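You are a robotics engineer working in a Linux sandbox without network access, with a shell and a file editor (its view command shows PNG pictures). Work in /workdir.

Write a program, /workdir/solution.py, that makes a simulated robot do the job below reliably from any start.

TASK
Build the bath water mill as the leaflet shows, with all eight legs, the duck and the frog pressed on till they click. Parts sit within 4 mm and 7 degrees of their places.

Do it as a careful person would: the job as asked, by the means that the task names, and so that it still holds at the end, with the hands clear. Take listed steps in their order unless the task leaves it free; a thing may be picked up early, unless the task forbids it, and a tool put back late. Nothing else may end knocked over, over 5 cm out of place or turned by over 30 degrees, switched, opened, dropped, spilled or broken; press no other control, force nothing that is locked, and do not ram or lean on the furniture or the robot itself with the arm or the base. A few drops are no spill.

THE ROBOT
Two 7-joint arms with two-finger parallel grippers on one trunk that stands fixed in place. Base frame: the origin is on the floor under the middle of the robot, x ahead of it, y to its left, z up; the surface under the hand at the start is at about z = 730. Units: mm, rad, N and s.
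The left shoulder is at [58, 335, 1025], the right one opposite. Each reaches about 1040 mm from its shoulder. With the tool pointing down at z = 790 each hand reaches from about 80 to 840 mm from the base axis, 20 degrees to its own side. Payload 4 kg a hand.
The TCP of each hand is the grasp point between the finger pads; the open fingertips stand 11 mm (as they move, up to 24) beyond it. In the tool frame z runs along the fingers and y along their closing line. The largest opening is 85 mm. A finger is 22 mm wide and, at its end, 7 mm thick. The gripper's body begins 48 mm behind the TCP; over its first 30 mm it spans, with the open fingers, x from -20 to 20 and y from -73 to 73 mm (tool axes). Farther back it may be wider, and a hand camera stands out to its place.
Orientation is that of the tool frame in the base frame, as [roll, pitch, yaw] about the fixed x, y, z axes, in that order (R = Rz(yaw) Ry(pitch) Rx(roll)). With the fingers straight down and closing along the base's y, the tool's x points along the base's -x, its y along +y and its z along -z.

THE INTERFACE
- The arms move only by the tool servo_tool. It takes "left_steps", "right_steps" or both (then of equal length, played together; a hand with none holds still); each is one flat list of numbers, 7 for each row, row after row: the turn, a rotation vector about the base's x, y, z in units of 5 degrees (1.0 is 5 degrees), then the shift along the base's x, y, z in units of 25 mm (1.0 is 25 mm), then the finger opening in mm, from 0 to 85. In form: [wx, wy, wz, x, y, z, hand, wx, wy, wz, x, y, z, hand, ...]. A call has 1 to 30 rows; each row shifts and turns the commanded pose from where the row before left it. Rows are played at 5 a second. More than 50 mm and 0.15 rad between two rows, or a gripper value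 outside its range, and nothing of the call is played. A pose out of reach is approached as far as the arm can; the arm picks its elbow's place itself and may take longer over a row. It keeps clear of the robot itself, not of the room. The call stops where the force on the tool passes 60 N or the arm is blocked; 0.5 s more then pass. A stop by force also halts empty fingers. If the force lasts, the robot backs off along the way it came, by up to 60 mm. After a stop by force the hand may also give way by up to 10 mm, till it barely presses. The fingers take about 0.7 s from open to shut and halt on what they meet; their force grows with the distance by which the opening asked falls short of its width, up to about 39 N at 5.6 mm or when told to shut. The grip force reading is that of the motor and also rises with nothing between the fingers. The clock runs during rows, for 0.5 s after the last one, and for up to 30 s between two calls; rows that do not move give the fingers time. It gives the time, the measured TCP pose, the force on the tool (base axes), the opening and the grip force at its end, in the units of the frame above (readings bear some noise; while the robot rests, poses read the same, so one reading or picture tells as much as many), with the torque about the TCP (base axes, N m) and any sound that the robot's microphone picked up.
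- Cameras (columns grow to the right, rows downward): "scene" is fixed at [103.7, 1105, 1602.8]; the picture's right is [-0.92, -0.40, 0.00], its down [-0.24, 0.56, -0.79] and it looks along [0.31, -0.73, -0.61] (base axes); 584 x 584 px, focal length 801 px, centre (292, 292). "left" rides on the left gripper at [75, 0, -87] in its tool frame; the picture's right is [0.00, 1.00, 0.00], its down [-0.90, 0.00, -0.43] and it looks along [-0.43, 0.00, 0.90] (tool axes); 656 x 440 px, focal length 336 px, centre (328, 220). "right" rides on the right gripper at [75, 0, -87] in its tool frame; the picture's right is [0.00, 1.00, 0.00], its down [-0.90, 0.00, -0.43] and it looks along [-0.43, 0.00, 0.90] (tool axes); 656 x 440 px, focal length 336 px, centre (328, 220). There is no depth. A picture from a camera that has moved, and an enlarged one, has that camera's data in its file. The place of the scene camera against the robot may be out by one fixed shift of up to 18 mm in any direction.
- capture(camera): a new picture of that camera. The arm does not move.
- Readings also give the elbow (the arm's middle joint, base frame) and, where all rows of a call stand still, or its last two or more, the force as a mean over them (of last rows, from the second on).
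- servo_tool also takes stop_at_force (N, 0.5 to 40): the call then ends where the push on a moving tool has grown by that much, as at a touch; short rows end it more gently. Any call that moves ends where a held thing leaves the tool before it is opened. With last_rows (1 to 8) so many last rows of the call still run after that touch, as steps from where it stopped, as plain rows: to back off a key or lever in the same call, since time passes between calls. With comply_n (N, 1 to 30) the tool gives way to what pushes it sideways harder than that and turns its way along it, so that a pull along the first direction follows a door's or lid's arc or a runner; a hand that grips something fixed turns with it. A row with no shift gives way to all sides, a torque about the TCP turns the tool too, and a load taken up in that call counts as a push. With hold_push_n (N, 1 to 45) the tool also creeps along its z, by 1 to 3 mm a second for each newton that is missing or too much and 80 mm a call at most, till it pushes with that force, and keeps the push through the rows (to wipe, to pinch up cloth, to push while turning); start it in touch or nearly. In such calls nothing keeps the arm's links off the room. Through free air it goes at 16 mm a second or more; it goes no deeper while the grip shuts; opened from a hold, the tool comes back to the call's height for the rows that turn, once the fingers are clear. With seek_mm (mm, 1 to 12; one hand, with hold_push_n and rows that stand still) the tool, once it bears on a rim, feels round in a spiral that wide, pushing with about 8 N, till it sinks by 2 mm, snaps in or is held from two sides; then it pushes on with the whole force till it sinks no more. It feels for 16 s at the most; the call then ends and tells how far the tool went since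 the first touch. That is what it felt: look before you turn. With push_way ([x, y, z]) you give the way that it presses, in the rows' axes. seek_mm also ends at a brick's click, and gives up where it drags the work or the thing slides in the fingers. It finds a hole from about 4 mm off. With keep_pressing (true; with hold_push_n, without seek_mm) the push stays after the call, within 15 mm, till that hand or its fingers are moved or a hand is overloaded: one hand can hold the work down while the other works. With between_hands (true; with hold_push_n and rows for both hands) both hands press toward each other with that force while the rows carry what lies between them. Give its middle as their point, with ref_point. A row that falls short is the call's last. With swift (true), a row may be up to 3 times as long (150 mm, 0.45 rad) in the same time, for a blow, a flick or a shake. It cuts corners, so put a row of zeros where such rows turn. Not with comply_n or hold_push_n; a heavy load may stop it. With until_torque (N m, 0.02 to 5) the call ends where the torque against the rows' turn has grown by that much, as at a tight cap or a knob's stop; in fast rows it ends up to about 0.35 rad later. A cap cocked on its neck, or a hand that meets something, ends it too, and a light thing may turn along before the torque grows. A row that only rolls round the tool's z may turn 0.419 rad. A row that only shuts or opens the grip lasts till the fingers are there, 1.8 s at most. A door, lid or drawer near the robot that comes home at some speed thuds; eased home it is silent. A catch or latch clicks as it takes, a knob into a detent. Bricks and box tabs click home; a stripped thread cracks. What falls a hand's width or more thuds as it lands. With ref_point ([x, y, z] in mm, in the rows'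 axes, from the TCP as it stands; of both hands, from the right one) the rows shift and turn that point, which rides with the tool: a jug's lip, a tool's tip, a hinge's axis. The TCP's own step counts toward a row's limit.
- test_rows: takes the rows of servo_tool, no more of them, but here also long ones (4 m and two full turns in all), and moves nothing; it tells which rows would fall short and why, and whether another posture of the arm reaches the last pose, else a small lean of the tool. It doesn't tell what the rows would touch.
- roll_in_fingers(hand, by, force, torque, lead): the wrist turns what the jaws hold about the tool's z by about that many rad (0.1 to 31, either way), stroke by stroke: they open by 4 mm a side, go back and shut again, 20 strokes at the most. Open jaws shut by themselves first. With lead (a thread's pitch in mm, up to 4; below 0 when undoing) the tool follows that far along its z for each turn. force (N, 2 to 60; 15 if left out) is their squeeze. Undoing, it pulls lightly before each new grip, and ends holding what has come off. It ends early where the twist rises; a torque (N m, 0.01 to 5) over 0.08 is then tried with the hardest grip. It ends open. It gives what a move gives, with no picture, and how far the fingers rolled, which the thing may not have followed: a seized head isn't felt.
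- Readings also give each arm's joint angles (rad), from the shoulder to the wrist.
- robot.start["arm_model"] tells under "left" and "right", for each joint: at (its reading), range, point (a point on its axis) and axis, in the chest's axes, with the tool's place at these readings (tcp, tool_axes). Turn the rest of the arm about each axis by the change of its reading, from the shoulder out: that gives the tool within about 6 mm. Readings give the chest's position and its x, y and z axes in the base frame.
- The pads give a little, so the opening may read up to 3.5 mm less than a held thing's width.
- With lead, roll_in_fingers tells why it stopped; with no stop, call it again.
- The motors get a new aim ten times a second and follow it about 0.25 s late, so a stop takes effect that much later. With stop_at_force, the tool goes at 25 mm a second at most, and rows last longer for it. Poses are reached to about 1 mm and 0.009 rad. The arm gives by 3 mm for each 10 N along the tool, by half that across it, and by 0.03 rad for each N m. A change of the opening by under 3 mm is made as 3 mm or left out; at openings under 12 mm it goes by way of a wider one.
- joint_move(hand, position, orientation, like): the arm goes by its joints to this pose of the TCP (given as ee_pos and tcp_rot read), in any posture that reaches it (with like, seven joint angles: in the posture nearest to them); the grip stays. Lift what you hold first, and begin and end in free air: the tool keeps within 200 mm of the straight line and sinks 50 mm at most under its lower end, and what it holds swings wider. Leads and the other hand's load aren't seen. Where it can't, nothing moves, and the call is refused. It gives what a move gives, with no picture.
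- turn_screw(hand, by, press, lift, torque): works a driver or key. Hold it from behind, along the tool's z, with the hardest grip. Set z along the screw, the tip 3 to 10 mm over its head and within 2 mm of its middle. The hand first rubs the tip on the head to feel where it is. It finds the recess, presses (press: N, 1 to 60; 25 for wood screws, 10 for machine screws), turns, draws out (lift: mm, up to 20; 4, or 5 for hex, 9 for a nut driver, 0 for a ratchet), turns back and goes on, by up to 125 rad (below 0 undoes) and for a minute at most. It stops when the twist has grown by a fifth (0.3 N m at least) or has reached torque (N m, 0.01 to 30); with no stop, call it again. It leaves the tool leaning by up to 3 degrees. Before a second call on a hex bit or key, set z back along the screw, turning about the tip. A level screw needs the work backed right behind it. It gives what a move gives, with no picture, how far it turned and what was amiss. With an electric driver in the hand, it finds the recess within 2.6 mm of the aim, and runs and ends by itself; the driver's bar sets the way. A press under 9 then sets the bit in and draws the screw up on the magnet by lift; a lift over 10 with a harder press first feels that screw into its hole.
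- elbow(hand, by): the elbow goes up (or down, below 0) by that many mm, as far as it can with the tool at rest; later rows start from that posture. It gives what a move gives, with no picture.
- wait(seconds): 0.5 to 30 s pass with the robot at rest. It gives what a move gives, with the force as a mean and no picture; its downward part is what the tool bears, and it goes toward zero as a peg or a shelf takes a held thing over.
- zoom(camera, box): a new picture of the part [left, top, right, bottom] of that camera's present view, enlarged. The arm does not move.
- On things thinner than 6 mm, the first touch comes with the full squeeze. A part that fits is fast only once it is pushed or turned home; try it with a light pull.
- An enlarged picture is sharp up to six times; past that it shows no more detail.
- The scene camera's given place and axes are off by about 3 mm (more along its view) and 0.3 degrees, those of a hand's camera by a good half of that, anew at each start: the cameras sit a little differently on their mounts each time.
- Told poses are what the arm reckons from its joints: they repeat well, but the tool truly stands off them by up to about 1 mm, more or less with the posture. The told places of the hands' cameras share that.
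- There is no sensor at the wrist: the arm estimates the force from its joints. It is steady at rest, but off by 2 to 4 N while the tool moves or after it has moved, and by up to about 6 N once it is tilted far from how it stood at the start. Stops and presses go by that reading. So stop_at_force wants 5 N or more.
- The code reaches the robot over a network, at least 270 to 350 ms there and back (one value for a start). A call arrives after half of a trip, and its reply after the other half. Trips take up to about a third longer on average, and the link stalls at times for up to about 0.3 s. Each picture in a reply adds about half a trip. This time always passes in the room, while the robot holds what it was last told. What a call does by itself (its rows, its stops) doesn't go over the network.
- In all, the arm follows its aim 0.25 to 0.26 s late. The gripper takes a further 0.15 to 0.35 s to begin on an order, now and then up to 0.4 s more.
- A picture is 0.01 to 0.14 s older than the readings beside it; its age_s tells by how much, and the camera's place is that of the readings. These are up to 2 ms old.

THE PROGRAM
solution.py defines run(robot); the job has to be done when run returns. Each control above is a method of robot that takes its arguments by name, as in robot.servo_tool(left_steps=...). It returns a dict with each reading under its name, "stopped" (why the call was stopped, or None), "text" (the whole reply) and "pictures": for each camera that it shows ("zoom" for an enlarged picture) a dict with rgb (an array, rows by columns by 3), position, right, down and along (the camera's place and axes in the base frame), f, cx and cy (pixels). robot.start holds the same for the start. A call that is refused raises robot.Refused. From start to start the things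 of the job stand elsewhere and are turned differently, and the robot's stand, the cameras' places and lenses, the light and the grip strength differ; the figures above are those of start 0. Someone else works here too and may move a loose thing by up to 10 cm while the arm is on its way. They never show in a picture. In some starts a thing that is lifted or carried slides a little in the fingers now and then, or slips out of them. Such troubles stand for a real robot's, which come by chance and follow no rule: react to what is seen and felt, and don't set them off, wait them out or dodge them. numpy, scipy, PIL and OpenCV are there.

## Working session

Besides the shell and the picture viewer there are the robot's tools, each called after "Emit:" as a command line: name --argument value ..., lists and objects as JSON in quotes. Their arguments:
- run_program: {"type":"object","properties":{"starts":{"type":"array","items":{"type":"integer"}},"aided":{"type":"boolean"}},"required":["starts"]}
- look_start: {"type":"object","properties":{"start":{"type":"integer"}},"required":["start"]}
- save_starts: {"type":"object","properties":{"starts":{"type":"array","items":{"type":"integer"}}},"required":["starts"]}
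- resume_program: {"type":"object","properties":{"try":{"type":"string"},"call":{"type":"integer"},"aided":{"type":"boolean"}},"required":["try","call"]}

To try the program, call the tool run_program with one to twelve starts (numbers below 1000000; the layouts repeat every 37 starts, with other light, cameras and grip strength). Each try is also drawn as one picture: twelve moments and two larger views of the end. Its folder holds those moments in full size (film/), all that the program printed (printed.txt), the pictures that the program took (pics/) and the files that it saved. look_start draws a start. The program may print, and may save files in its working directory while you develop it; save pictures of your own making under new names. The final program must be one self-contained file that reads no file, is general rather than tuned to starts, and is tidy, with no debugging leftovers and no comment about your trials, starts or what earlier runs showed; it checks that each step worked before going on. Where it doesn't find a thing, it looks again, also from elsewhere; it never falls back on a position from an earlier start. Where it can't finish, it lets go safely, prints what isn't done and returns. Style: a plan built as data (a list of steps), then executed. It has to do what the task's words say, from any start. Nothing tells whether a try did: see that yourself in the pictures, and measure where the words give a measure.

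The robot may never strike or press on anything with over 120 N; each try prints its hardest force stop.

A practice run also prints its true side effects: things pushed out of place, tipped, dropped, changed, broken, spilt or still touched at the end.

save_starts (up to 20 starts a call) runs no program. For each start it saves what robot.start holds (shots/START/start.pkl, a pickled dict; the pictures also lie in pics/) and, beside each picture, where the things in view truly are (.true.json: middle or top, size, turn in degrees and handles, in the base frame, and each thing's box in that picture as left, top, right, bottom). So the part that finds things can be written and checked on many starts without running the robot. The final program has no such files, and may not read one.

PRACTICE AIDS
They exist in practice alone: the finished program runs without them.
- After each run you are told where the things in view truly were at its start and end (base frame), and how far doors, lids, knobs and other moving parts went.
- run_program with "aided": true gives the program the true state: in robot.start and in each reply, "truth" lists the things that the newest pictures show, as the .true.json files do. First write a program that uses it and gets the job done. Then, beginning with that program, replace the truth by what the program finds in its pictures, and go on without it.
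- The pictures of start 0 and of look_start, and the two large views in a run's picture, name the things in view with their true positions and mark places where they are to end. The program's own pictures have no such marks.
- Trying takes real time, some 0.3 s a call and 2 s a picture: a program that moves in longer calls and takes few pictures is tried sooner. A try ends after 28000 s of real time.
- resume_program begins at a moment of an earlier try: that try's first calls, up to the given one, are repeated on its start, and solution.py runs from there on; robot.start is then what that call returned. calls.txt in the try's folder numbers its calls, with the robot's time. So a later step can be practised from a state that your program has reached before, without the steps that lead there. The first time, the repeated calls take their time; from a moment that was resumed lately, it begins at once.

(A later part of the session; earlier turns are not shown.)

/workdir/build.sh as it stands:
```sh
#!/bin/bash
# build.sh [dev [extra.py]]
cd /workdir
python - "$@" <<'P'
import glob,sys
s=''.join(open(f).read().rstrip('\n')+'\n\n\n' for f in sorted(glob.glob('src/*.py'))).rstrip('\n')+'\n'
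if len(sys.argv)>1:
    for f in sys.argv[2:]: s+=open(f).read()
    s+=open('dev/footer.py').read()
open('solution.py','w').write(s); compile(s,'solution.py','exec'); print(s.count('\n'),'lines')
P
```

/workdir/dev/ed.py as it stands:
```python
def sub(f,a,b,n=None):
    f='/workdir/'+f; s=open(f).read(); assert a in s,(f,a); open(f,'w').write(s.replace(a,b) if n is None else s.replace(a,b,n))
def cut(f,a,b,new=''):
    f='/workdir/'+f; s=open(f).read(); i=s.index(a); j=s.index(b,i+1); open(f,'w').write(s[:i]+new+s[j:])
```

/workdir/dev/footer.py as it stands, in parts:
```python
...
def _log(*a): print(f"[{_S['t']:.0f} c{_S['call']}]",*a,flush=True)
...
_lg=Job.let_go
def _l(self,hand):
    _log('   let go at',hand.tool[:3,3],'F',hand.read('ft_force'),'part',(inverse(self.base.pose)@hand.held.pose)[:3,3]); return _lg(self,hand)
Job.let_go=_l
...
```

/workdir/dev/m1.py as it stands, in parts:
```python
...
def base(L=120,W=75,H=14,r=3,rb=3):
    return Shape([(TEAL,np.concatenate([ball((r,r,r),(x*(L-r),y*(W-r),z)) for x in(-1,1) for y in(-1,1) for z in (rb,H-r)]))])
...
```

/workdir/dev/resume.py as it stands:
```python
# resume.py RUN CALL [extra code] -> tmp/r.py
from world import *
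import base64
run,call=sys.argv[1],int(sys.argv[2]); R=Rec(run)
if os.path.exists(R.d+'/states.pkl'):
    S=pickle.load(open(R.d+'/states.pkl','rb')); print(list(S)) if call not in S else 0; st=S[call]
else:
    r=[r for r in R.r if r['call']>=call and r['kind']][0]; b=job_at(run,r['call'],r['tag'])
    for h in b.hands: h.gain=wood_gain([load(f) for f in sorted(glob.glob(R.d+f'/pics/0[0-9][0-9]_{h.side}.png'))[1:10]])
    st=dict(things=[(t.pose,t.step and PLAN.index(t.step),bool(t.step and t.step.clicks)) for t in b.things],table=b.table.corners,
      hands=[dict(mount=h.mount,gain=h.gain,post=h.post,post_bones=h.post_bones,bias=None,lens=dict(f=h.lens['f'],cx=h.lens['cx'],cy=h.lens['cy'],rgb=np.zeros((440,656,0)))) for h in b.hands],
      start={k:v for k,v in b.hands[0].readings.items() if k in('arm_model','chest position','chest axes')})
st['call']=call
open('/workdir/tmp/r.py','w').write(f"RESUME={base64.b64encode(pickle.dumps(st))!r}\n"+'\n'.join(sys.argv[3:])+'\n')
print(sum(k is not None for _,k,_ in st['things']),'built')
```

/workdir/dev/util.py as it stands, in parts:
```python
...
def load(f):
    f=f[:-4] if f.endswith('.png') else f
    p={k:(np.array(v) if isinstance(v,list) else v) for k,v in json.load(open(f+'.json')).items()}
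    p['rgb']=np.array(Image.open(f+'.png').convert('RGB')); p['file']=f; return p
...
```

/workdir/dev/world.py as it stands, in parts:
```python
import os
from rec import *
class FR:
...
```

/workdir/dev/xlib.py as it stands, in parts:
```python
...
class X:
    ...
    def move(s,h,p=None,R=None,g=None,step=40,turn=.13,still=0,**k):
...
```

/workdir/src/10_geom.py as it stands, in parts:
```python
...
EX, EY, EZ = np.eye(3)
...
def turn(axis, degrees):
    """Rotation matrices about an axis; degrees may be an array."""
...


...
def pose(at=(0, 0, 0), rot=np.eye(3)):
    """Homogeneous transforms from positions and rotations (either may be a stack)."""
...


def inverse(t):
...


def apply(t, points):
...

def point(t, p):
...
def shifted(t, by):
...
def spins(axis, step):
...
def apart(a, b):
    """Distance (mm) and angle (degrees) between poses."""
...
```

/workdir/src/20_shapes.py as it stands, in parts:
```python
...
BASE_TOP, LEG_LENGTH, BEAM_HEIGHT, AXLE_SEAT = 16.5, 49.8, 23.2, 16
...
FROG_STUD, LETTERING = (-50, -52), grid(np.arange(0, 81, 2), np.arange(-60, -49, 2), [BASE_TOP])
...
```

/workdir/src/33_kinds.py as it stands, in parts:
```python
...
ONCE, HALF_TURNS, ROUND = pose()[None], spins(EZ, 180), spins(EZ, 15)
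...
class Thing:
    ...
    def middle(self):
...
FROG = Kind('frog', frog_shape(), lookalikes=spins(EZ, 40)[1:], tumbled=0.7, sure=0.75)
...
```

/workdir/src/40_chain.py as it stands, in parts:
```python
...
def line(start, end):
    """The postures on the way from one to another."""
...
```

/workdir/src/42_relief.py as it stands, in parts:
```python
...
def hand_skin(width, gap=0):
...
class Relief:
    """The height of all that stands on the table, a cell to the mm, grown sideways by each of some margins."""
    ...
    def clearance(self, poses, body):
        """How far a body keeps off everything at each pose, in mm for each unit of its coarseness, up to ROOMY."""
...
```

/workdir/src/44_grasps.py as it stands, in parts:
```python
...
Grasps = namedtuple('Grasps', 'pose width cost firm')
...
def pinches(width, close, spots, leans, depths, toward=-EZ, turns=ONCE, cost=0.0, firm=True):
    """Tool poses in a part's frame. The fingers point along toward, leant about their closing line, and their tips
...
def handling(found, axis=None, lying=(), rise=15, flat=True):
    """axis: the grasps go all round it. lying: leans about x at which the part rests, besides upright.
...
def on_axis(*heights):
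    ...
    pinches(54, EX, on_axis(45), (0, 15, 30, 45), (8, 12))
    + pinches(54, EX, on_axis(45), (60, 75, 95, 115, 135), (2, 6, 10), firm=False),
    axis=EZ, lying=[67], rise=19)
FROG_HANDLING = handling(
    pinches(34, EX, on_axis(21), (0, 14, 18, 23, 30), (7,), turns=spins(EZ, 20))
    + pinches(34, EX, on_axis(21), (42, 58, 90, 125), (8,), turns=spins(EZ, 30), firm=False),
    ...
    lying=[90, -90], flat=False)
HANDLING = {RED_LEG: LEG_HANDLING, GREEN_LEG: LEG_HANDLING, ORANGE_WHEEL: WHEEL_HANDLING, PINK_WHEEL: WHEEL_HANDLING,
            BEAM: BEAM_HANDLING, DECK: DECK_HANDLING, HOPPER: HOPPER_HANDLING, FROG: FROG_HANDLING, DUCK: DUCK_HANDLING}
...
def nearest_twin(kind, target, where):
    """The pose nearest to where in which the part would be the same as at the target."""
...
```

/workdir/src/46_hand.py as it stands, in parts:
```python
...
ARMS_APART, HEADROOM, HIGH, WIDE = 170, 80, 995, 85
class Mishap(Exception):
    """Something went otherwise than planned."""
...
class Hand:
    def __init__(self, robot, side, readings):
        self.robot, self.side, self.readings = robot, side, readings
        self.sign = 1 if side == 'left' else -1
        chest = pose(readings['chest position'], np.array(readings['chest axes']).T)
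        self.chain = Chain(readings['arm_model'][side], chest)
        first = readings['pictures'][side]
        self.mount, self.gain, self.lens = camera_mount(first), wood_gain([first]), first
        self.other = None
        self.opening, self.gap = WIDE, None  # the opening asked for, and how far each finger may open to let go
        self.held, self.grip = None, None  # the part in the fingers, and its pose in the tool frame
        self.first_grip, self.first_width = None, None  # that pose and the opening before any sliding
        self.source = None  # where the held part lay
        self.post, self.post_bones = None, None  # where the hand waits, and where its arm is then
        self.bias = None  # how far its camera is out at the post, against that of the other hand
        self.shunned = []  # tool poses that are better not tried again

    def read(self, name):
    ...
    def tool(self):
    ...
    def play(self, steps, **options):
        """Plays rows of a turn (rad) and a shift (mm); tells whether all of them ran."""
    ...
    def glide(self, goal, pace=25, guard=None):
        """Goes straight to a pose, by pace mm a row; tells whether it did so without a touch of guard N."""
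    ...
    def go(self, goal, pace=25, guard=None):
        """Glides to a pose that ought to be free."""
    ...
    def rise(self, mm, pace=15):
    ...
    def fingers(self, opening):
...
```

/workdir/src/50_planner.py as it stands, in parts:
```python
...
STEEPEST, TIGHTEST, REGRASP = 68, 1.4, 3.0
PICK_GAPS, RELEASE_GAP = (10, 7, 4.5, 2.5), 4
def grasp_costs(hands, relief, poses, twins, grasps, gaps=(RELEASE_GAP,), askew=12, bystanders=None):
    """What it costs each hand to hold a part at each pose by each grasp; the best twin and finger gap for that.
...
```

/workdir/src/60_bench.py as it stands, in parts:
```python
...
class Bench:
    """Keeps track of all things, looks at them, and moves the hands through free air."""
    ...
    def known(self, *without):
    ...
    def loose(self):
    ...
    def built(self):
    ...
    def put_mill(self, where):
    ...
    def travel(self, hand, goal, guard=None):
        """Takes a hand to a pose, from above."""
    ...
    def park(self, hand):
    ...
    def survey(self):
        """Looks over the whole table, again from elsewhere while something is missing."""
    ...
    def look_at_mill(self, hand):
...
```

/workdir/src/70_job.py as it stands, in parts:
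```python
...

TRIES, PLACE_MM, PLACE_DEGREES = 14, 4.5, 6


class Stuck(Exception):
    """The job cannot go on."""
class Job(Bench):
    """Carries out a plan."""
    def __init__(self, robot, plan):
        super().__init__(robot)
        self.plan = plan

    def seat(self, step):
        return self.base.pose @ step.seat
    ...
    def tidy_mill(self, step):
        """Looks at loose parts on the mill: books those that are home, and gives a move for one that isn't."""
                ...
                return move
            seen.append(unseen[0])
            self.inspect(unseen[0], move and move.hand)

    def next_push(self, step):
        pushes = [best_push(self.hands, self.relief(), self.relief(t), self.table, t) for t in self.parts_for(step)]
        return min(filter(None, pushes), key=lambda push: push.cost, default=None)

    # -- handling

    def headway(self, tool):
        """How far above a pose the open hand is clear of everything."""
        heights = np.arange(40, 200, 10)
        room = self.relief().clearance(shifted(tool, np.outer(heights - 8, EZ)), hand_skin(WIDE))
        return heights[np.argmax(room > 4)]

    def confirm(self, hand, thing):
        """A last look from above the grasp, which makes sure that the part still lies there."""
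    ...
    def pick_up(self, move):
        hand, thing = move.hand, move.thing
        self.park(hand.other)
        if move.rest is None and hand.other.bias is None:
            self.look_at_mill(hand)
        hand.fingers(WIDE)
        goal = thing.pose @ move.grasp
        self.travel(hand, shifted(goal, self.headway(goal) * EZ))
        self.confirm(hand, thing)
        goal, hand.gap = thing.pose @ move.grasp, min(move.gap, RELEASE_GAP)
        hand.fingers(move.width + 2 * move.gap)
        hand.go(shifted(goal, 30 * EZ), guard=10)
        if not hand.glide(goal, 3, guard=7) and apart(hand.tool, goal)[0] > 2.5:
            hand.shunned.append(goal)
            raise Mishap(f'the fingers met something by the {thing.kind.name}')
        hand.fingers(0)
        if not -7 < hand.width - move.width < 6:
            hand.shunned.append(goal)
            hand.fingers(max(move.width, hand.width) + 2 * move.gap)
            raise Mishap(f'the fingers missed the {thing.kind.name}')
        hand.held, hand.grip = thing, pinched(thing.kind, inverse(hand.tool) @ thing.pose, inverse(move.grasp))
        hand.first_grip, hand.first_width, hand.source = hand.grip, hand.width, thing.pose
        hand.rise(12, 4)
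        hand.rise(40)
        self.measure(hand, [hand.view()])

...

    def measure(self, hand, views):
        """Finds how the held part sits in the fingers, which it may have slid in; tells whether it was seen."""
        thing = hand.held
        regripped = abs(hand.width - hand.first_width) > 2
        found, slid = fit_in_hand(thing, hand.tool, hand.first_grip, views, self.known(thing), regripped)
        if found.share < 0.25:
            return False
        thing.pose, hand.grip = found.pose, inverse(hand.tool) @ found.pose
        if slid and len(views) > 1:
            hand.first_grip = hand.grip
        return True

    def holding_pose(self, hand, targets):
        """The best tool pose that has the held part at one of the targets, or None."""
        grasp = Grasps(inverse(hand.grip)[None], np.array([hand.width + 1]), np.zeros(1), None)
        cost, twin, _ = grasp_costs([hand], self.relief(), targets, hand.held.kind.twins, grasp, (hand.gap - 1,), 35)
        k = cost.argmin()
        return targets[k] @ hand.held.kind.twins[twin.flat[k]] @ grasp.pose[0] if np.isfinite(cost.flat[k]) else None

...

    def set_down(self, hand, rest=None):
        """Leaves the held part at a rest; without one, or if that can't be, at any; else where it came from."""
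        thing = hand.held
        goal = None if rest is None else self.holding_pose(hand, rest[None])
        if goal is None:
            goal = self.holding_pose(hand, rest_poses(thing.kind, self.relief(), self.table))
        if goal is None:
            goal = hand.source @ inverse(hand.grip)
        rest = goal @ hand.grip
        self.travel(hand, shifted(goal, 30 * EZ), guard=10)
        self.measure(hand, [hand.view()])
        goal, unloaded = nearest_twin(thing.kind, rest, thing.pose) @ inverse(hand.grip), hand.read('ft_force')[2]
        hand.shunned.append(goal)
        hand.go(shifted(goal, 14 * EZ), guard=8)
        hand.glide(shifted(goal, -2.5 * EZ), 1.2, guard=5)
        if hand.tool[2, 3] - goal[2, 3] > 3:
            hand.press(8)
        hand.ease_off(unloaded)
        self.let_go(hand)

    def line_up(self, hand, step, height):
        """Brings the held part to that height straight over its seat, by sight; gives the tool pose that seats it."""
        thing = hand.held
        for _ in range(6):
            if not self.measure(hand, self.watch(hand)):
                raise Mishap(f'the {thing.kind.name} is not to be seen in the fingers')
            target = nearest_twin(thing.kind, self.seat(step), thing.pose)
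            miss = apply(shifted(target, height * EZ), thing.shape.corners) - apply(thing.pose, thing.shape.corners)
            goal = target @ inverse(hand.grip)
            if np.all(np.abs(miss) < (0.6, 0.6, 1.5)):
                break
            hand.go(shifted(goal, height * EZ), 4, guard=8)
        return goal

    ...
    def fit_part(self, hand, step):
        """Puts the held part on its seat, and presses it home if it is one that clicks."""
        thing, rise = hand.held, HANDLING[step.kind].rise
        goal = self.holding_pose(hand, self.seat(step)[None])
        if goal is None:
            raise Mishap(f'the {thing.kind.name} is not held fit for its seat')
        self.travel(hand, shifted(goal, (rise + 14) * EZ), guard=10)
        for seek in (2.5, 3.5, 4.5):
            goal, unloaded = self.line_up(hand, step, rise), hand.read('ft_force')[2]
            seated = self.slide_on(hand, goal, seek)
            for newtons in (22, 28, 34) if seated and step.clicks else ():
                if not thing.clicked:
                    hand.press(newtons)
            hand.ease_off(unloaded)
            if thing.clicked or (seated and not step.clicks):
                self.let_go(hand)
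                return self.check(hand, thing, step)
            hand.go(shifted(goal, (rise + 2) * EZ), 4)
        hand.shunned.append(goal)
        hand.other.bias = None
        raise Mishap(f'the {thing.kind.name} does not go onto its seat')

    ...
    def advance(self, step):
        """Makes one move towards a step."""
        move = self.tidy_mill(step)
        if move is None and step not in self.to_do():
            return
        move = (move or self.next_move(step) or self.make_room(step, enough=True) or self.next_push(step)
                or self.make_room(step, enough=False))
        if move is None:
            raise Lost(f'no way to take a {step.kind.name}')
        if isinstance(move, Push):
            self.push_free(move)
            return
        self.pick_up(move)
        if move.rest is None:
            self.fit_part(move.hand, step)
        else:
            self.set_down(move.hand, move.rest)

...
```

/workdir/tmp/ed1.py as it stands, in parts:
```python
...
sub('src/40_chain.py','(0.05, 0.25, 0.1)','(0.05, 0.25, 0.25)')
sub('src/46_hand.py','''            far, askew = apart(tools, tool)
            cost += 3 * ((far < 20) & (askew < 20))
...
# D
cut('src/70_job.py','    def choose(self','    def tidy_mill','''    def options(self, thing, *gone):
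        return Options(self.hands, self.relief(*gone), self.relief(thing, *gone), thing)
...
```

```bash
cd /workdir/dev; cat > e1.py <<'E'
from ed import *
J='src/70_job.py'
cut(J,"    def holding_pose(self","    def set_down(",'''    def holding_pose(self, hand, targets, twins=None):
        """The best tool pose that has the held part at one of the targets, or None. A part that can swivel between
        the pads may lean a little there, if the hand needs the room."""
        kind = hand.held.kind
        twins, leans = kind.twins if twins is None else twins, ONCE if HANDLING[kind].flat else LEANS
        grasps = Grasps(leans @ inverse(hand.grip), np.full(len(leans), hand.width), 1.2 * apart(leans, pose())[1], None)
        (cost,), (twin,), _ = grasp_costs([hand], self.relief(), targets, twins, grasps, (1.5,), 35)
        if not np.isfinite(cost).any():
            return None
        target, lean = np.unravel_index(cost.argmin(), cost.shape)
        return targets[target] @ twins[twin[target, lean]] @ grasps.pose[lean]

    def seating_pose(self, hand, target, twins=None):
        goal = self.holding_pose(hand, target[None], twins)
        if goal is None:
            raise Mishap(f'the {hand.held.kind.name} is not held fit for its seat')
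        return goal

    def let_go(self, hand):
        """Opens the fingers as far as there is room for, and lifts them off."""
        relief = self.relief()
        room = [relief.clearance(hand.tool[None], hand_skin(hand.width, gap))[0] for gap in RELEASE_GAPS]
        hand.held = None
        hand.fingers(hand.width + 2 * RELEASE_GAPS[np.minimum(room, TIGHTEST).argmax()])
        hand.rise(15, 4)
        hand.rise(self.headway(hand.tool))
        hand.fingers(WIDE)

''')
sub(J,'''            target = nearest_twin(thing.kind, self.seat(step), thing.pose)
            miss = apply(shifted(target, height * EZ), thing.shape.corners) - apply(thing.pose, thing.shape.corners)
            goal = target @ inverse(hand.grip)
''','''            goal = self.seating_pose(hand, nearest_twin(thing.kind, self.seat(step), thing.pose), ONCE)
            corners = apply(hand.grip, thing.shape.corners)
            miss = apply(shifted(goal, height * EZ), corners) - apply(hand.tool, corners)
''')
sub(J,'''        goal = self.holding_pose(hand, self.seat(step)[None])
        if goal is None:
            raise Mishap(f'the {thing.kind.name} is not held fit for its seat')
        self.travel(hand, shifted(goal, (rise + 14) * EZ), guard=10)
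''','''        self.travel(hand, shifted(self.seating_pose(hand, self.seat(step)), (rise + 14) * EZ), guard=10)
''')
sub(J,"goal, hand.gap = thing.pose @ move.grasp, min(move.gap, RELEASE_GAP)","goal = thing.pose @ move.grasp")
sub(J,"TRIES, PLACE_MM, PLACE_DEGREES = 14, 4.5, 6\n","""TRIES, PLACE_MM, PLACE_DEGREES = 24, 4.5, 6
RELEASE_GAPS = (5, 4, 3, 2.5)
LEANS = np.r_[ONCE, [pose(rot=turn(axis, degrees)) for axis in (EX, EY) for degrees in (-5, -2.5, 2.5, 5)]]
""")
sub('src/46_hand.py',"        self.opening, self.gap = WIDE, None  # the opening asked for, and how far each finger may open to let go\n","        self.opening = WIDE  # as it was asked for\n")
sub('src/44_grasps.py',"(0, 14, 18, 23, 30), (7,), turns=spins(EZ, 20))","(0, 18, 23, 30), (7,), turns=spins(EZ, 10))")
E
python e1.py; cd ..; grep -n "\.gap" src/*.py; cat src/10_geom.py; ./build.sh dev; cd dev; python - <<'E'
import pickle
print(list(pickle.load(open('/workdir/runs/030_start36/states.pkl','rb'))))
print(list(pickle.load(open('/workdir/runs/030_start27/states.pkl','rb'))))
E
```

```text
src/50_planner.py:73:        self.picks, self.twins, self.gaps = self.costs(relief, (thing.pose @ self.level)[None], PICK_GAPS, without)
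src/50_planner.py:91:                    self.gaps[0, twin, grasp], rests[place])
src/70_job.py:153:        hand.fingers(move.width + 2 * move.gap)
src/70_job.py:161:            hand.fingers(max(move.width, hand.width) + 2 * move.gap)
"""Builds the bath water mill.

The job is a list of steps (PLAN). Things are found by fitting the outlines of their shapes to the hand cameras'
pictures. For each step the robot picks a hand and a grasp, regrasping or making room where it must, lines the part
up with its seat by sight, lowers or presses it home, and looks whether it sits there. Units: mm, N and degrees.
"""
import contextlib
import copy
import functools
import itertools
from collections import Counter, namedtuple

import cv2
import numpy as np
from scipy import ndimage
from scipy.spatial import ConvexHull
from scipy.spatial.transform import Rotation

# ---------------------------------------------------------------- geometry

EX, EY, EZ = np.eye(3)
TABLE = 730.0


def unit(v):
    v = np.asarray(v, float)
    return v / np.maximum(np.linalg.norm(v, axis=-1, keepdims=True), 1e-12)


def turn(axis, degrees):
    """Rotation matrices about an axis; degrees may be an array."""
    return Rotation.from_rotvec(np.radians(np.multiply.outer(degrees, unit(axis)))).as_matrix()


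def log_rot(rot):
    return Rotation.from_matrix(rot).as_rotvec()


def exp_rot(vec):
    return Rotation.from_rotvec(vec).as_matrix()


def angle(a, b):
    """Angle between two directions in degrees."""
    return np.degrees(np.arccos(np.clip(np.sum(unit(a) * unit(b), -1), -1, 1)))


def align(a, b):
    """The least rotation that takes direction a to direction b."""
    return exp_rot(unit(np.cross(a, b) + 1e-12 * np.roll(a, 1)) * np.radians(angle(a, b)))


def pose(at=(0, 0, 0), rot=np.eye(3)):
    """Homogeneous transforms from positions and rotations (either may be a stack)."""
    at, rot = np.asarray(at, float), np.asarray(rot, float)
    out = np.zeros(np.broadcast_shapes(at.shape[:-1], rot.shape[:-2]) + (4, 4))
    out[..., :3, :3], out[..., :3, 3], out[..., 3, 3] = rot, at, 1
    return out


def inverse(t):
    rot = np.swapaxes(t[..., :3, :3], -1, -2)
    return pose(-(rot @ t[..., :3, 3:])[..., 0], rot)


def apply(t, points):
    return np.asarray(points, float) @ np.swapaxes(t[..., :3, :3], -1, -2) + t[..., None, :3, 3]


def point(t, p):
    return t[..., :3, :3] @ np.asarray(p, float) + t[..., :3, 3]


def shifted(t, by):
    return pose(t[..., :3, 3] + by, t[..., :3, :3])


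def turned(t, rot, about):
    return pose(rot @ (t[:3, 3] - about) + about, rot @ t[:3, :3])


def grid(*axes):
    return np.stack(np.meshgrid(*axes, indexing='ij'), -1).reshape(-1, len(axes)).astype(float)


def spins(axis, step):
    return pose(rot=turn(axis, np.arange(0, 360, step)))


def product(a, b):
    """Every transform of a times every transform of b."""
    return (a[:, None] @ b[None]).reshape(-1, 4, 4)


def apart(a, b):
    """Distance (mm) and angle (degrees) between poses."""
    cosine = (np.sum(a[..., :3, :3] * b[..., :3, :3], (-1, -2)) - 1) / 2
    return np.linalg.norm(a[..., :3, 3] - b[..., :3, 3], axis=-1), np.degrees(np.arccos(np.clip(cosine, -1, 1)))


2158 lines
[28, 74, 124, 177, 208, 251, 312, 354, 389, 433, 468, 515, 562, 602, 643, 694, 732, 769, 801, 850, 883]
[28, 73, 120, 162, 203, 251, 288, 343, 378, 423, 463, 502, 534, 584, 637, 676, 713, 744, 775, 806, 841, 880, 911, 942, 973, 1004, 1035, 1064, 1095, 1126]
```

```bash
cd /workdir/dev; python resume.py 030_start36 732; cd ..; ./build.sh dev tmp/r.py
```

```text
14 built
2160 lines
```

Emit:
resume_program --try "028_start36" --call 833 --aided true

```text
start 36: the program ran to its end; ended at 2429 s after 356 calls; force stops 0; side effects: none; picture: runs/031_start36/film.png
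truly, at the start (base frame, mm): water mill base middle [567.0, 53.0, 744.0], turned -171.0 degrees; yellow notched beam middle [568.0, 373.0, 755.0], turned -91.0 degrees; yellow notched beam middle [633.0, 372.0, 755.0], turned -91.0 degrees; orange paddle wheel middle [572.0, -143.0, 774.0], turned -89.0 degrees; pink paddle wheel middle [574.0, -250.0, 774.0], turned -89.0 degrees; white mill deck middle [678.0, -224.0, 764.0], turned -89.0 degrees; blue mill hopper middle [431.0, -99.0, 764.0], turned -101.0 degrees; blue mill hopper middle [418.0, -213.0, 764.0], turned 134.0 degrees; red mill leg middle [448.0, 514.0, 746.0], turned 23.0 degrees; green mill leg middle [526.0, 408.0, 748.0], turned 20.0 degrees; red mill leg middle [345.0, 459.0, 741.0], turned 169.0 degrees; green mill leg middle [481.0, 521.0, 744.0], turned 156.0 degrees; red mill leg middle [415.0, 383.0, 748.0], turned -32.0 degrees; green mill leg middle [476.0, 429.0, 749.0], turned 22.0 degrees; red mill leg middle [399.0, 227.0, 740.0], turned -20.0 degrees; green mill leg middle [518.0, 262.0, 749.0], turned -47.0 degrees
truly, at the end (base frame, mm): water mill base middle [568.0, 53.0, 744.0], turned -171.0 degrees; yellow notched beam middle [566.0, 69.0, 813.0], turned 9.0 degrees; yellow notched beam middle [577.0, -2.0, 813.0], turned -171.0 degrees; orange paddle wheel middle [613.0, 41.0, 812.0], turned -171.0 degrees; pink paddle wheel middle [446.0, 150.0, 765.0], turned -96.0 degrees; white mill deck middle [571.0, 34.0, 888.0], turned 9.0 degrees; blue mill hopper middle [515.0, 25.0, 887.0], turned 90.0 degrees; blue mill hopper middle [629.0, 43.0, 887.0], turned -19.0 degrees; red mill leg middle [472.0, 54.0, 777.0], turned 22.0 degrees; green mill leg middle [483.0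, -17.0, 851.0], turned -176.0 degrees; red mill leg middle [671.0, 13.0, 777.0], turned -5.0 degrees; green mill leg middle [671.0, 13.0, 851.0], turned 110.0 degrees; red mill leg middle [660.0, 84.0, 777.0], turned 161.0 degrees; green mill leg middle [472.0, 54.0, 851.0], turned 48.0 degrees; red mill leg middle [483.0, -17.0, 777.0], turned 61.0 degrees; green mill leg middle [660.0, 84.0, 851.0], turned 177.0 degrees
3 done; Step 7: the hopper is not where it was. Step 7: the hopper slipped out. The mill is built.  frog 0.68 yaw -0.3 base 0.0 [2429 c1086] END real 389
```

```bash
cd /workdir; grep -E "MOVE|Step|DONE|STOCK|inspect" runs/031_start36/log.txt | cut -c1-420 | head -30; ls runs/031_start36/film; ls runs/031_start36/pics | head -12
```

```text
[1666 c738]    inspect-refine hopper 0.03/257 mv=[12.3 12.2  5.7] turn=6 z=[0.09, -0.07, 0.99] 
Step 7: the hopper is not where it was.
[1774 c779] STOCK lea:[960, 191, 861] bas:[567, 54, 745] leg:[542, 374, 737] whe:[567, -226, 743] dec:[570, 34, 887] ora:[612, 41, 812] pin:[528, 27, 812] bea:[576, -2, 814] bea:[565, 69, 814] hop:[458, -73, 751] hop:[628, 43, 887] duc:[361, -309, 747] red:[670, 13, 777] red:[482, -16, 777] red:[471, 55, 777] red:[659, 84, 777] gre:[471, 54, 850] gre:[482, -17, 850] gre:[670, 13, 850] gre:[659, 84, 850] fro:[520, -35
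[1792 c786]    inspect-refine hopper 0.72/232 mv=[0.6 0.2 0.1] turn=3 z=[0.43, 0.86, 0.27] true[l hopper] d=[-0.5 -0.1  0.1] tilt=74 yaw=-72.0
[1792 c786] MOVE hopper: left hopper at [458.5 -73.1 751.1] z0.3 cost 5.3 w54 gap 10.0 tilt 41 lean 115 rest ([470.0, 394.0, 748.0], 0.4)
[1860 c818]    inspect-refine hopper 0.67/259 mv=[-0.6  0.1 -0.1] turn=3 z=[0.01, -0.9, 0.44] true[l hopper] d=[-0.9  0.9 -0.4] tilt=64 yaw=121.0
[1860 c818] MOVE hopper: left hopper at [470.1 369.9 754.6] z0.4 cost 0.7 w54 gap 10.0 tilt 34 lean 30 rest None
Step 7: the hopper slipped out.
[2000 c878] STOCK lea:[960, 191, 861] bas:[567, 54, 745] leg:[542, 374, 737] whe:[567, -226, 743] dec:[571, 34, 887] ora:[613, 41, 812] pin:[529, 27, 812] bea:[576, -2, 814] bea:[565, 69, 814] hop:[467, 309, 754] hop:[628, 43, 887] duc:[362, -309, 746] red:[670, 13, 777] red:[483, -17, 777] red:[471, 54, 777] red:[659, 84, 777] gre:[471, 54, 850] gre:[482, -17, 850] gre:[670, 13, 850] gre:[659, 84, 850] fro:[520, -35
[2014 c884]    inspect-refine hopper 0.68/258 mv=[ 0.1 -0.4  0.9] turn=3 z=[-0.1, -0.88, 0.46] true[l hopper] d=[-1.   1.  -0.3] tilt=62 yaw=125.0
[2014 c884] MOVE hopper: left hopper at [467.  309.  754.7] z0.5 cost 0.7 w54 gap 10.0 tilt 33 lean 30 rest None
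[2071 c918] DONE hopper local [ 57.4  21.3 130.9] err [1.4 1.7] todo 2 cpu 21 real 196
[2093 c926]    inspect-refine frog 0.92/258 mv=[-0.1 -0.   0.5] turn=4 z=[0.0, 0.0, 1.0] 
[2093 c926] MOVE frog: right frog at [ 520.1 -351.   758.2] z1.0 cost 3.7 w34 gap 10.0 tilt 0 lean 0 rest ([640.0, -130.0, 738.0], 1.0)
[2163 c962]    inspect-refine frog 0.88/266 mv=[ 1.9  1.4 -0.1] turn=1 z=[0.01, 0.01, 1.0] 
[2163 c962] MOVE frog: left frog at [ 641.7 -128.9  758. ] z1.0 cost 0.7 w34 gap 10.0 tilt 29 lean 30 rest None
[2245 c996] DONE frog local [-50.  -53.2  15.8] err [1.3 4.3] todo 1 cpu 32 real 283
[2263 c1004]    inspect-refine duck 0.92/351 mv=[ 0.2  0.5 -0.2] turn=1 z=[-0.75, 0.65, 0.1] 
[2263 c1004] MOVE duck: left duck at [ 362.1 -308.8  745.9] z0.1 cost 6.5 w44 gap 10.0 tilt 25 lean 60 rest ([570.0, 280.0, 738.0], 1.0)
[2335 c1035]    inspect-refine duck 0.97/221 mv=[-0.2  0.4 -0.2] turn=1 z=[-0.01, -0.0, 1.0] 
[2335 c1035] MOVE duck: left duck at [569.8 280.9 763. ] z1.0 cost 1.4 w32 gap 10.0 tilt 1 lean 0 rest None
[2396 c1072] DONE duck local [  0.   19.6 165.4] err [1.7 0.8] todo 0 cpu 42 real 376
00_0s.png
01_46s.png
02_133s.png
03_232s.png
04_359s.png
05_556s.png
06_861s.png
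07_1063s.png
08_1329s.png
09_1645s.png
10_2028s.png
11_2429s.png
1011_left.json
1011_left.png
1013_left.json
1013_left.png
1016_left.json
1016_left.png
1018_left.json
1018_left.png
1020_left.json
1020_left.png
1022_left.json
1022_left.png
```

View /workdir/runs/031_start36/film.png

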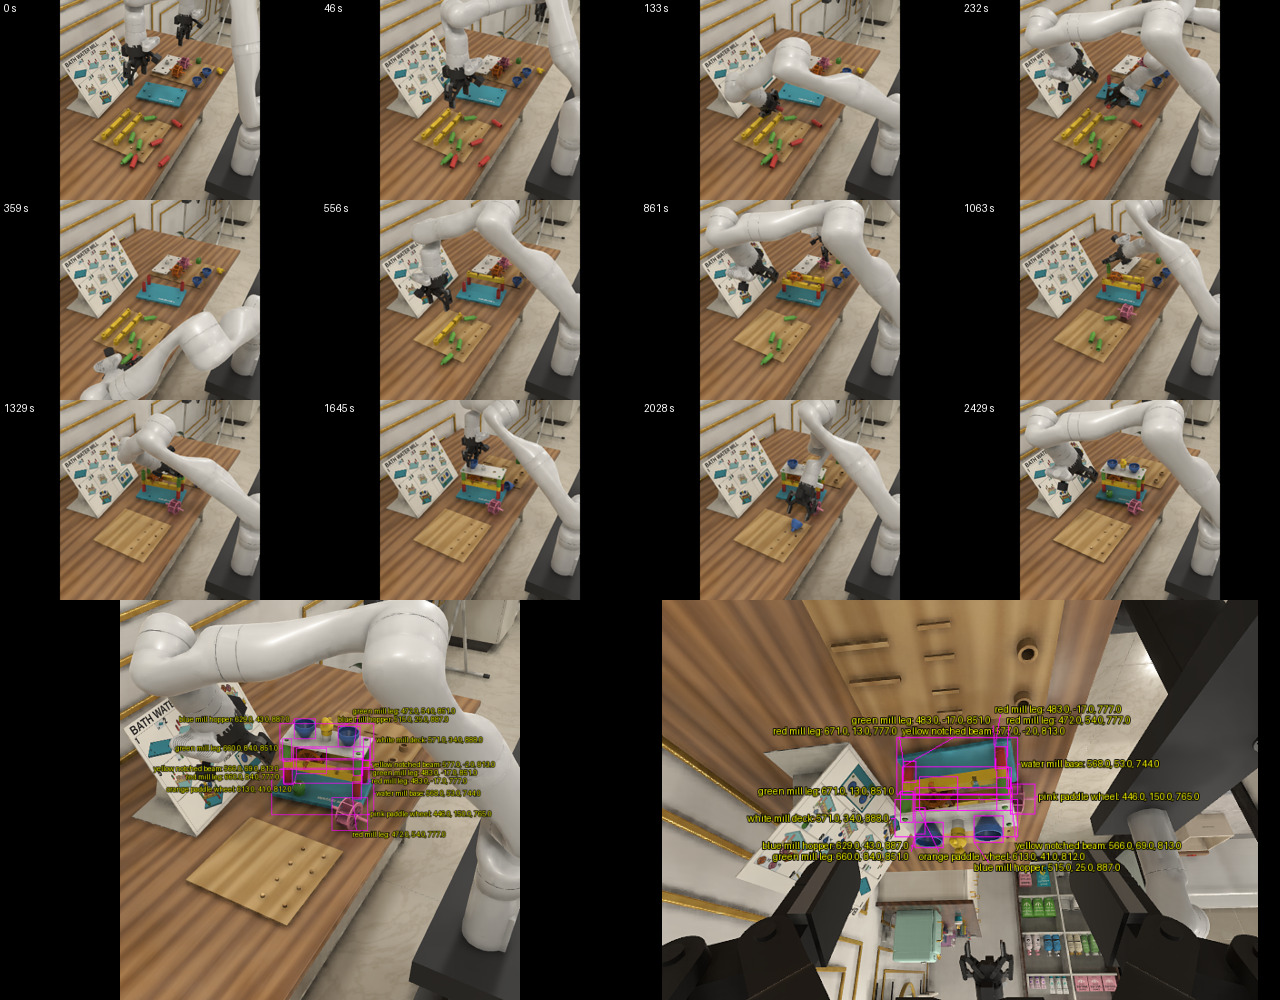

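```bash
cd /workdir; for f in runs/02[0-7]_*/log.txt runs/030*/log.txt; do s=$(grep -c "slipped out" $f); p=$(grep -c "MOVE push" $f); [ $s -gt 0 -o $p -gt 0 ] && echo "$f slips $s [$(grep -o 'the [a-z ]* slipped out' $f | sed 's/the //; s/ slipped out//' | tr '\n' ',')] push $p $(grep -o 'MOVE push.*' $f | cut -c10- | sort | uniq -c | tr '\n' ' ') $(grep -c 'mill is built' $f)"; done | cut -c6-; ls runs/02[0-7]_*/log.txt | wc -l
```

```text
022_start37/log.txt slips 2 [duck,duck,] push 0  1
022_start55/log.txt slips 0 [] push 1       1  red leg  1
023_start42/log.txt slips 1 [red leg,] push 0  1
023_start46/log.txt slips 0 [] push 1       1  frog  1
023_start51/log.txt slips 0 [] push 1       1  green leg  1
024_start62/log.txt slips 0 [] push 3       3  red leg  1
024_start86/log.txt slips 1 [red leg,] push 0  1
026_start88/log.txt slips 0 [] push 1       1  green leg  1
026_start92/log.txt slips 0 [] push 1       1  red leg  1
027_start113/log.txt slips 2 [red leg,duck,] push 0  1
027_start99/log.txt slips 0 [] push 1       1  red leg  1
030_start35/log.txt slips 1 [duck,] push 2       2  green leg  1
030_start36/log.txt slips 1 [beam,] push 0  1
65
```

```bash
cd /workdir; for f in runs/02[2-7]_*/log.txt; do m=$(grep "^Step" $f | sed -E 's/^Step [0-9]: //; s/^the //' | cut -c1-42 | tr '\n' '|'); sl=$(grep -c measureSLID $f); echo "$(echo $f | cut -c6- | cut -d/ -f1) slid=$sl $m"; done | grep -v "slid=0 $"; for f in runs/028*/printed.txt; do echo $f $(grep Step $f | cut -c9-50| head -4); done
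```

```text
022_start37 slid=0 right arm was stopped: stopped (right hand|duck slipped out.|right arm was stopped: stopped (right hand|duck slipped out.|
022_start54 slid=0 pink wheel is not where it was.|
022_start55 slid=1 
023_start38 slid=1 duck is not held fit for its seat.|
023_start42 slid=2 red leg slipped out.|
023_start46 slid=0 pink wheel is not where it was.|frog is not where it was.|no way to take a frog.|mill is not where it was.|
023_start48 slid=0 beam has moved.|beam is not where it was.|
023_start57 slid=1 
024_start58 slid=2 deck does not go onto its seat.|
024_start62 slid=1 
024_start76 slid=1 
024_start80 slid=2 
024_start82 slid=3 red leg is not held fit for its seat.|
024_start84 slid=2 red leg has moved.|
024_start86 slid=1 red leg slipped out.|
025_start58 slid=0 deck does not go onto its seat.|
026_start74 slid=2 
026_start75 slid=0 orange wheel is not where it was.|
026_start77 slid=0 fingers missed the green leg.|
026_start79 slid=1 hopper is not where it was.|
026_start81 slid=3 no free way for the left hand.|hopper is not where it was.|
026_start83 slid=0 pink wheel is not where it was.|frog is not where it was.|duck is not where it was.|duck is not held fit for its seat.|
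026_start85 slid=0 duck is not where it was.|
026_start88 slid=10 green leg has moved.|green leg is not where it was.|
026_start92 slid=1 
027_start113 slid=1 red leg slipped out.|duck slipped out.|
027_start119 slid=3 
027_start94 slid=1 red leg is not where it was.|
027_start95 slid=1 
027_start97 slid=1 
027_start98 slid=2 
027_start99 slid=2 hopper has moved.|hopper is not where it was.|
runs/028_start27/printed.txt the frog is not held fit for its seat. no free way for the right hand. the frog is not held fit for its seat. the frog is not held fit for its seat.
runs/028_start28/printed.txt
runs/028_start29/printed.txt
runs/028_start30/printed.txt the red leg has moved. the red leg is not where it was.
runs/028_start31/printed.txt the green leg is not where it was.
runs/028_start32/printed.txt the red leg slipped out. the red leg has moved.
runs/028_start33/printed.txt the green leg slipped out.
runs/028_start34/printed.txt the green leg has moved. the green leg is not where it was. the frog slipped out. the frog is not where it was.
runs/028_start35/printed.txt the red leg slipped out. the fingers met something by the red leg. the deck slipped out. the left hand fell short.
runs/028_start36/printed.txt the pink wheel has moved. the pink wheel is not where it was. the left arm was stopped: stopped (left ha the hopper slipped out.
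```

```bash
cd /workdir/dev; cat > e2.py <<'E'
from ed import *
J='src/70_job.py'
sub(J,"        self.plan = plan\n\n    def seat","        self.plan, self.pulls = plan, 0\n\n    def seat")
sub(J,"    # -- handling\n",'''    def frog_out_of_reach(self):
        """Whether the hands would hardly get round the finished mill to the frog's seat."""
        step, grasps = next(s for s in self.plan if s.kind is FROG), HANDLING[FROG].grasps
        mill = [Thing(s.kind, self.seat(s)) for s in self.plan[:self.plan.index(step)]]
        cost = grasp_costs(self.hands, Relief(self.known(*self.loose()) + mill), self.seat(step)[None], ONCE, grasps)[0]
        return cost[..., grasps.firm].min() > 1.5

    # -- handling
''')
sub(J,"    def measure(self",'''    def draw_near(self):
        """Draws the bare base some way towards the robot, by the frog's stud."""
        self.pulls += 1
        self.look_at_mill(self.hands[int(self.base.middle[1] < 0)])
        stud = self.base.pose @ pose((*FROG_STUD, BASE_TOP))
        cost, twin, _ = grasp_costs(self.hands, self.relief(), stud[None], ROUND, STUD_GRASPS, PICK_GAPS)
        if not np.isfinite(cost).any():
            raise Mishap('the base cannot be drawn nearer')
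        side, _, grasp = np.unravel_index(cost.argmin(), cost.shape)
        hand, goal = self.hands[side], stud @ ROUND[twin[side, 0, grasp]] @ STUD_GRASPS.pose[grasp]
        self.park(hand.other)
        hand.fingers(30)
        self.travel(hand, shifted(goal, 30 * EZ), guard=10)
        hand.go(goal, 3, guard=7)
        hand.fingers(0)
        hand.glide(shifted(hand.tool, -PULL * EX), 2, guard=14)
        self.put_mill(shifted(self.base.pose, (hand.tool - goal)[:3, 3] * (1, 1, 0)))
        self.let_go(hand)
        self.survey()

    def measure(self''')
sub(J,'''        move = self.tidy_mill(step)
        if move is None and''','''        if len(self.built()) == 1 and self.pulls < 3 and self.frog_out_of_reach():
            self.draw_near()
            return
        move = self.tidy_mill(step)
        if move is None and''')
sub(J,"RELEASE_GAPS = (5, 4, 3, 2.5)\n","PULL, RELEASE_GAPS = 45, (5, 4, 3, 2.5)\n")
G='src/44_grasps.py'
sub(G,"""(2, 6, 10), firm=False),
    axis=EZ, lying=[67]""","""(2, 6, 10), firm=False)
    + pinches(15, EX, on_axis(2, -1), (70, 90, 110, 125), (2, 5), cost=2, firm=False),
    axis=EZ, lying=[67]""")
sub(G,"HANDLING = {","STUD_GRASPS = handling(pinches(10, EX, on_axis(3), (0,), (0,))).grasps\nHANDLING = {")
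sub('dev/footer.py',"    _log('   let go at',hand.tool[:3,3],'F',hand.read('ft_force'),'part',(inverse(self.base.pose)@hand.held.pose)[:3,3]); return _lg(self,hand)","    _log('   let go at',hand.tool[:3,3],'F',hand.read('ft_force'),'part',hand.held and (inverse(self.base.pose)@hand.held.pose)[:3,3]); return _lg(self,hand)")
E
python e2.py; cd ..; ./build.sh dev; cat > tmp/x.py <<'E'
_ex=Job.advance
def _stop(s,st):
    if len(s.built())>1: raise Stuck('test')
    if s.pulls<2: s.frog_out_of_reach=lambda:True
    else: s.__dict__.pop('frog_out_of_reach',0); print('reach',s.frog_out_of_reach())
    return _ex(s,st)
Job.advance=_stop
E
./build.sh dev tmp/x.py
```

```text
2190 lines
2197 lines
```

Emit:
run_program --starts '[27,31]' --aided true

```text
start 27: the program ran to its end; ended at 485 s after 196 calls; force stops 0; side effects: none; picture: runs/032_start27/film.png
truly, at the start (base frame, mm): water mill base middle [569.0, -12.0, 744.0], turned 85.0 degrees; yellow notched beam middle [565.0, 263.0, 755.0], turned -92.0 degrees; yellow notched beam middle [630.0, 261.0, 755.0], turned -92.0 degrees; orange paddle wheel middle [587.0, -229.0, 774.0], turned -92.0 degrees; pink paddle wheel middle [584.0, -336.0, 774.0], turned -92.0 degrees; white mill deck middle [690.0, -314.0, 764.0], turned -92.0 degrees; blue mill hopper middle [413.0, -178.0, 756.0], turned 107.0 degrees; blue mill hopper middle [462.0, -308.0, 766.0], turned -92.0 degrees; red mill leg middle [639.0, 446.0, 741.0], turned 34.0 degrees; green mill leg middle [385.0, 292.0, 742.0], turned -114.0 degrees; red mill leg middle [516.0, 263.0, 749.0], turned -74.0 degrees; green mill leg middle [462.0, 348.0, 749.0], turned 2.0 degrees; red mill leg middle [399.0, 439.0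, 740.0], turned 82.0 degrees; green mill leg middle [447.0, 474.0, 741.0], turned -45.0 degrees; red mill leg middle [387.0, 137.0, 740.0], turned -64.0 degrees; green mill leg middle [434.0, 118.0, 744.0], turned -143.0 degrees
truly, at the end (base frame, mm): water mill base middle [499.0, -1.0, 744.0], turned 66.0 degrees; yellow notched beam middle [565.0, 263.0, 755.0], turned -92.0 degrees; yellow notched beam middle [630.0, 261.0, 755.0], turned -92.0 degrees; orange paddle wheel middle [587.0, -229.0, 774.0], turned -92.0 degrees; pink paddle wheel middle [584.0, -336.0, 774.0], turned -92.0 degrees; white mill deck middle [690.0, -314.0, 764.0], turned -92.0 degrees; blue mill hopper middle [413.0, -178.0, 756.0], turned 107.0 degrees; blue mill hopper middle [462.0, -308.0, 766.0], turned -92.0 degrees; red mill leg middle [639.0, 446.0, 741.0], turned 34.0 degrees; green mill leg middle [385.0, 292.0, 742.0], turned -114.0 degrees; red mill leg middle [551.0, 80.0, 777.0], turned 91.0 degrees; green mill leg middle [462.0, 348.0, 749.0], turned 2.0 degrees; red mill leg middle [399.0, 439.0, 740.0], turned 82.0 degrees; green mill leg middle [447.0, 474.0, 741.0], turned -45.0 degrees; red mill leg middle [387.0, 137.0, 740.0], turned -64.0 degrees; green mill leg middle [434.0, 118.0, 744.0], turned -143.0 degrees
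1 done; Stopped: test. [485 c196] END real 267

start 31: the program ran to its end; ended at 505 s after 205 calls; force stops 0; side effects: none; picture: runs/032_start31/film.png
truly, at the start (base frame, mm): water mill base middle [526.0, 83.0, 744.0], turned 71.0 degrees; yellow notched beam middle [610.0, 370.0, 755.0], turned -90.0 degrees; yellow notched beam middle [675.0, 370.0, 755.0], turned -90.0 degrees; orange paddle wheel middle [582.0, -134.0, 774.0], turned -92.0 degrees; pink paddle wheel middle [577.0, -241.0, 774.0], turned -92.0 degrees; white mill deck middle [683.0, -221.0, 764.0], turned -92.0 degrees; blue mill hopper middle [494.0, -126.0, 755.0], turned 136.0 degrees; blue mill hopper middle [482.0, -236.0, 764.0], turned -105.0 degrees; red mill leg middle [497.0, 441.0, 748.0], turned -68.0 degrees; green mill leg middle [541.0, 309.0, 748.0], turned 53.0 degrees; red mill leg middle [476.0, 373.0, 749.0], turned 57.0 degrees; green mill leg middle [564.0, 380.0, 749.0], turned -34.0 degrees; red mill leg middle [479.0, 306.0, 749.0], turned 72.0 degrees; green mill leg middle [594.0, 575.0, 741.0], turned 68.0 degrees; red mill leg middle [416.0, 275.0, 740.0], turned 118.0 degrees; green mill leg middle [541.0, 256.0, 749.0], turned 86.0 degrees
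truly, at the end (base frame, mm): water mill base middle [460.0, 91.0, 744.0], turned 48.0 degrees; yellow notched beam middle [610.0, 370.0, 755.0], turned -90.0 degrees; yellow notched beam middle [675.0, 370.0, 755.0], turned -90.0 degrees; orange paddle wheel middle [582.0, -134.0, 774.0], turned -92.0 degrees; pink paddle wheel middle [577.0, -241.0, 774.0], turned -92.0 degrees; white mill deck middle [683.0, -221.0, 764.0], turned -92.0 degrees; blue mill hopper middle [494.0, -126.0, 755.0], turned 136.0 degrees; blue mill hopper middle [482.0, -236.0, 764.0], turned -105.0 degrees; red mill leg middle [497.0, 441.0, 748.0], turned -68.0 degrees; green mill leg middle [541.0, 309.0, 748.0], turned 53.0 degrees; red mill leg middle [476.0, 373.0, 749.0], turned 57.0 degrees; green mill leg middle [564.0, 380.0, 749.0], turned -34.0 degrees; red mill leg middle [479.0, 306.0, 749.0], turned 72.0 degrees; green mill leg middle [594.0, 575.0, 741.0], turned 68.0 degrees; red mill leg middle [536.0, 150.0, 777.0], turned -137.0 degrees; green mill leg middle [541.0, 256.0, 749.0], turned 86.0 degrees
1 done; Stopped: test. [505 c205] END real 270
```

```bash
cd /workdir; for f in runs/0[23]*/log.txt; do grep -B4 "slipped out" $f | grep -E "left the tool|shut|slipped|measure" | cut -c1-190 | sed "s/^/$(echo $f | cut -c6-16) /"; done; for s in 32 33 34 35; do cat runs/028_start$s/calls.txt | wc -l; done
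```

```text
022_start37 [1480 c817]    measure 0.56/103 mv=[-0.4  0.1  0.3] rot=[-0.7  0.5  0.4] 
022_start37 [1486 c819]    ! right joint_move stopped (right hand): the held thing left the tool; the commanded pose heard: thud [ 470.4 -305.5 1013.6] [ 1.6 -0.2 -3.4]
022_start37 Step 8: the right arm was stopped: stopped (right hand): the held thing left the tool; the commanded pose is now the measured one.
022_start37 [1486 c820]    measure 0.00/22 mv=[0. 0. 0.] rot=[0. 0. 0.] 
022_start37 Step 8: the duck slipped out.
022_start37 [1642 c879]    measure 0.79/95 mv=[-0.5  1.1  0.2] rot=[ 1.7  1.3 -0.2] true[k figure] d=[-1.3  0.9  0. ] tilt=84 yaw=63.0
022_start37 [1654 c883]    ! right joint_move stopped (right hand): the held thing left the tool; the commanded pose heard: thud [483.3 289.3 973.6] [1.2 0.4 6.8]
022_start37 Step 8: the right arm was stopped: stopped (right hand): the held thing left the tool; the commanded pose is now the measured one.
022_start37 Step 8: the duck slipped out.
023_start42 [121 c51]    shut 20.8 F [0.5 0.2 1.9]
023_start42 [124 c54]    measure 0.52/92 mv=[ 0.1 -0.3  0.4] rot=[-0.   0.1  0.3] true[mill leg] d=[-0.6 -0.8 -0.5] tilt=89 yaw=104.0
023_start42 [134 c56]    ! left joint_move stopped (left hand): the held thing left the tool; the commanded pose   [531.3   0.8 842. ] [-0.2 -1.   1.5]
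023_start42 Step 2: the red leg slipped out.
024_start86 [156 c71]    ! left servo_tool stopped in row 8 (left hand): the held thing left the tool; the comman  [ 551.7 -161.6  785.9] [-0.6  4.4  0.8]
024_start86 Step 2: the red leg slipped out.
027_start11 [300 c145]    shut 20.9 F [1.8 0.3 0.7]
027_start11 [303 c148]    measure 0.76/92 mv=[-0.8  1.  -1.2] rot=[-0.   0.  -0.3] true[mill leg] d=[-1.   0.4 -2.1] tilt=90 yaw=25.0
027_start11 [313 c150]    ! left servo_tool stopped in row 2 (left hand): the held thing left the tool; the comman  [620.1 577.6 794.4] [1.  0.1 0.8]
027_start11 Step 2: the red leg slipped out.
027_start11 [1702 c920]    shut 32.4 F [ 0.8 -0.7 -0.5]
027_start11 [1706 c923]    measure 0.77/156 mv=[-0.6  0.  -0.7] rot=[0.8 0.2 0.9] 
027_start11 [1710 c924]    ! left joint_move stopped (left hand): the held thing left the tool; the commanded pose   [557.5 224.6 863.7] [-0.4 -1.1 -0.7]
027_start11 Step 8: the duck slipped out.
030_start35 [1939 c1015]    measure 0.77/123 mv=[-0.7 -1.8  1.1] rot=[-0.5 -0.2 -0.5] 
030_start35 [1941 c1017]    measure 0.78/125 mv=[-0.6 -1.6  1.5] rot=[-0.4 -0.3 -0. ] 
030_start35 [1945 c1018]    ! left joint_move stopped (left hand): the held thing left the tool; the commanded pose   [536.5 277.3 815.3] [-0.2 -0.7  1.6]
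030_start35 Step 8: the duck slipped out.
030_start36 [522 c267]    shut 18.0 F [ 0.9 -0.4  0.7]
030_start36 [526 c270]    measure 0.28/74 mv=[ 0.3 -0.5  0.2] rot=[ 0.   0.  -0.1] 
030_start36 [527 c271]    ! left joint_move stopped (left hand): the held thing left the tool; the commanded pose   [633.2 372.1 819.2] [ 0.3  0.  -0.2]
030_start36 Step 3: the beam slipped out.
031_start36 [1885 c832]    shut 52.0 F [-1.6 -0.2 -1.1]
031_start36 [1888 c835]    measure 0.00/64 mv=[0. 0. 0.] rot=[0. 0. 0.] 
031_start36 [1890 c836]    ! left joint_move stopped (left hand): the held thing left the tool; the commanded pose   [470.4 349.  822. ] [-1.  -0.6 -0.6]
031_start36 Step 7: the hopper slipped out.
951
891
1096
1434
```

```bash
cd /workdir; cat > tmp/drop.py <<'E'
_D=dict(rng=None,armed=False,n=0)
_cross=Bench.cross; _pk=Job.pick_up
def _pk2(s,m):
    _D['rng']=_D['rng'] or np.random.default_rng(int(abs(s.base.pose[:2,3].sum()*1000)))
    _pk(s,m); _D['armed']=m.rest is None and _D['rng'].random()<PDROP.get(m.thing.kind.name,.2) and _D['n']<5
def _cr(s,hand,relief,above,end):
    if hand.held is None or not _D['armed']: return _cross(s,hand,relief,above,end)
    _D['armed']=False; _D['n']+=1; u=_D['rng'].uniform(.45,1)
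    if apart(hand.tool,above)[0]>5: hand.glide(above)
    path=line(hand.posture,hand.posture+u*(end-hand.posture))
    all(map(hand.swing,np.array_split(path[1:],int(np.abs(path[-1]-hand.posture)[:6].max()/0.9)+1)))
    t=hand.held; _log('DROP',t.kind.name,round(u,2),t.middle,'local',point(inverse(s.base.pose),t.middle))
    hand.held=None; t.pose=None; hand.fingers(hand.width+14); hand.play(np.zeros((4,6))); hand.fingers(0)
    raise Mishap(f'the {t.kind.name} was dropped')
Job.pick_up=_pk2; Bench.cross=_cr
PDROP={'red leg':.08,'green leg':.15,'hopper':.35,'frog':.3,'duck':.3,'deck':.25}
E
./build.sh dev tmp/drop.py
```

```text
2206 lines
```

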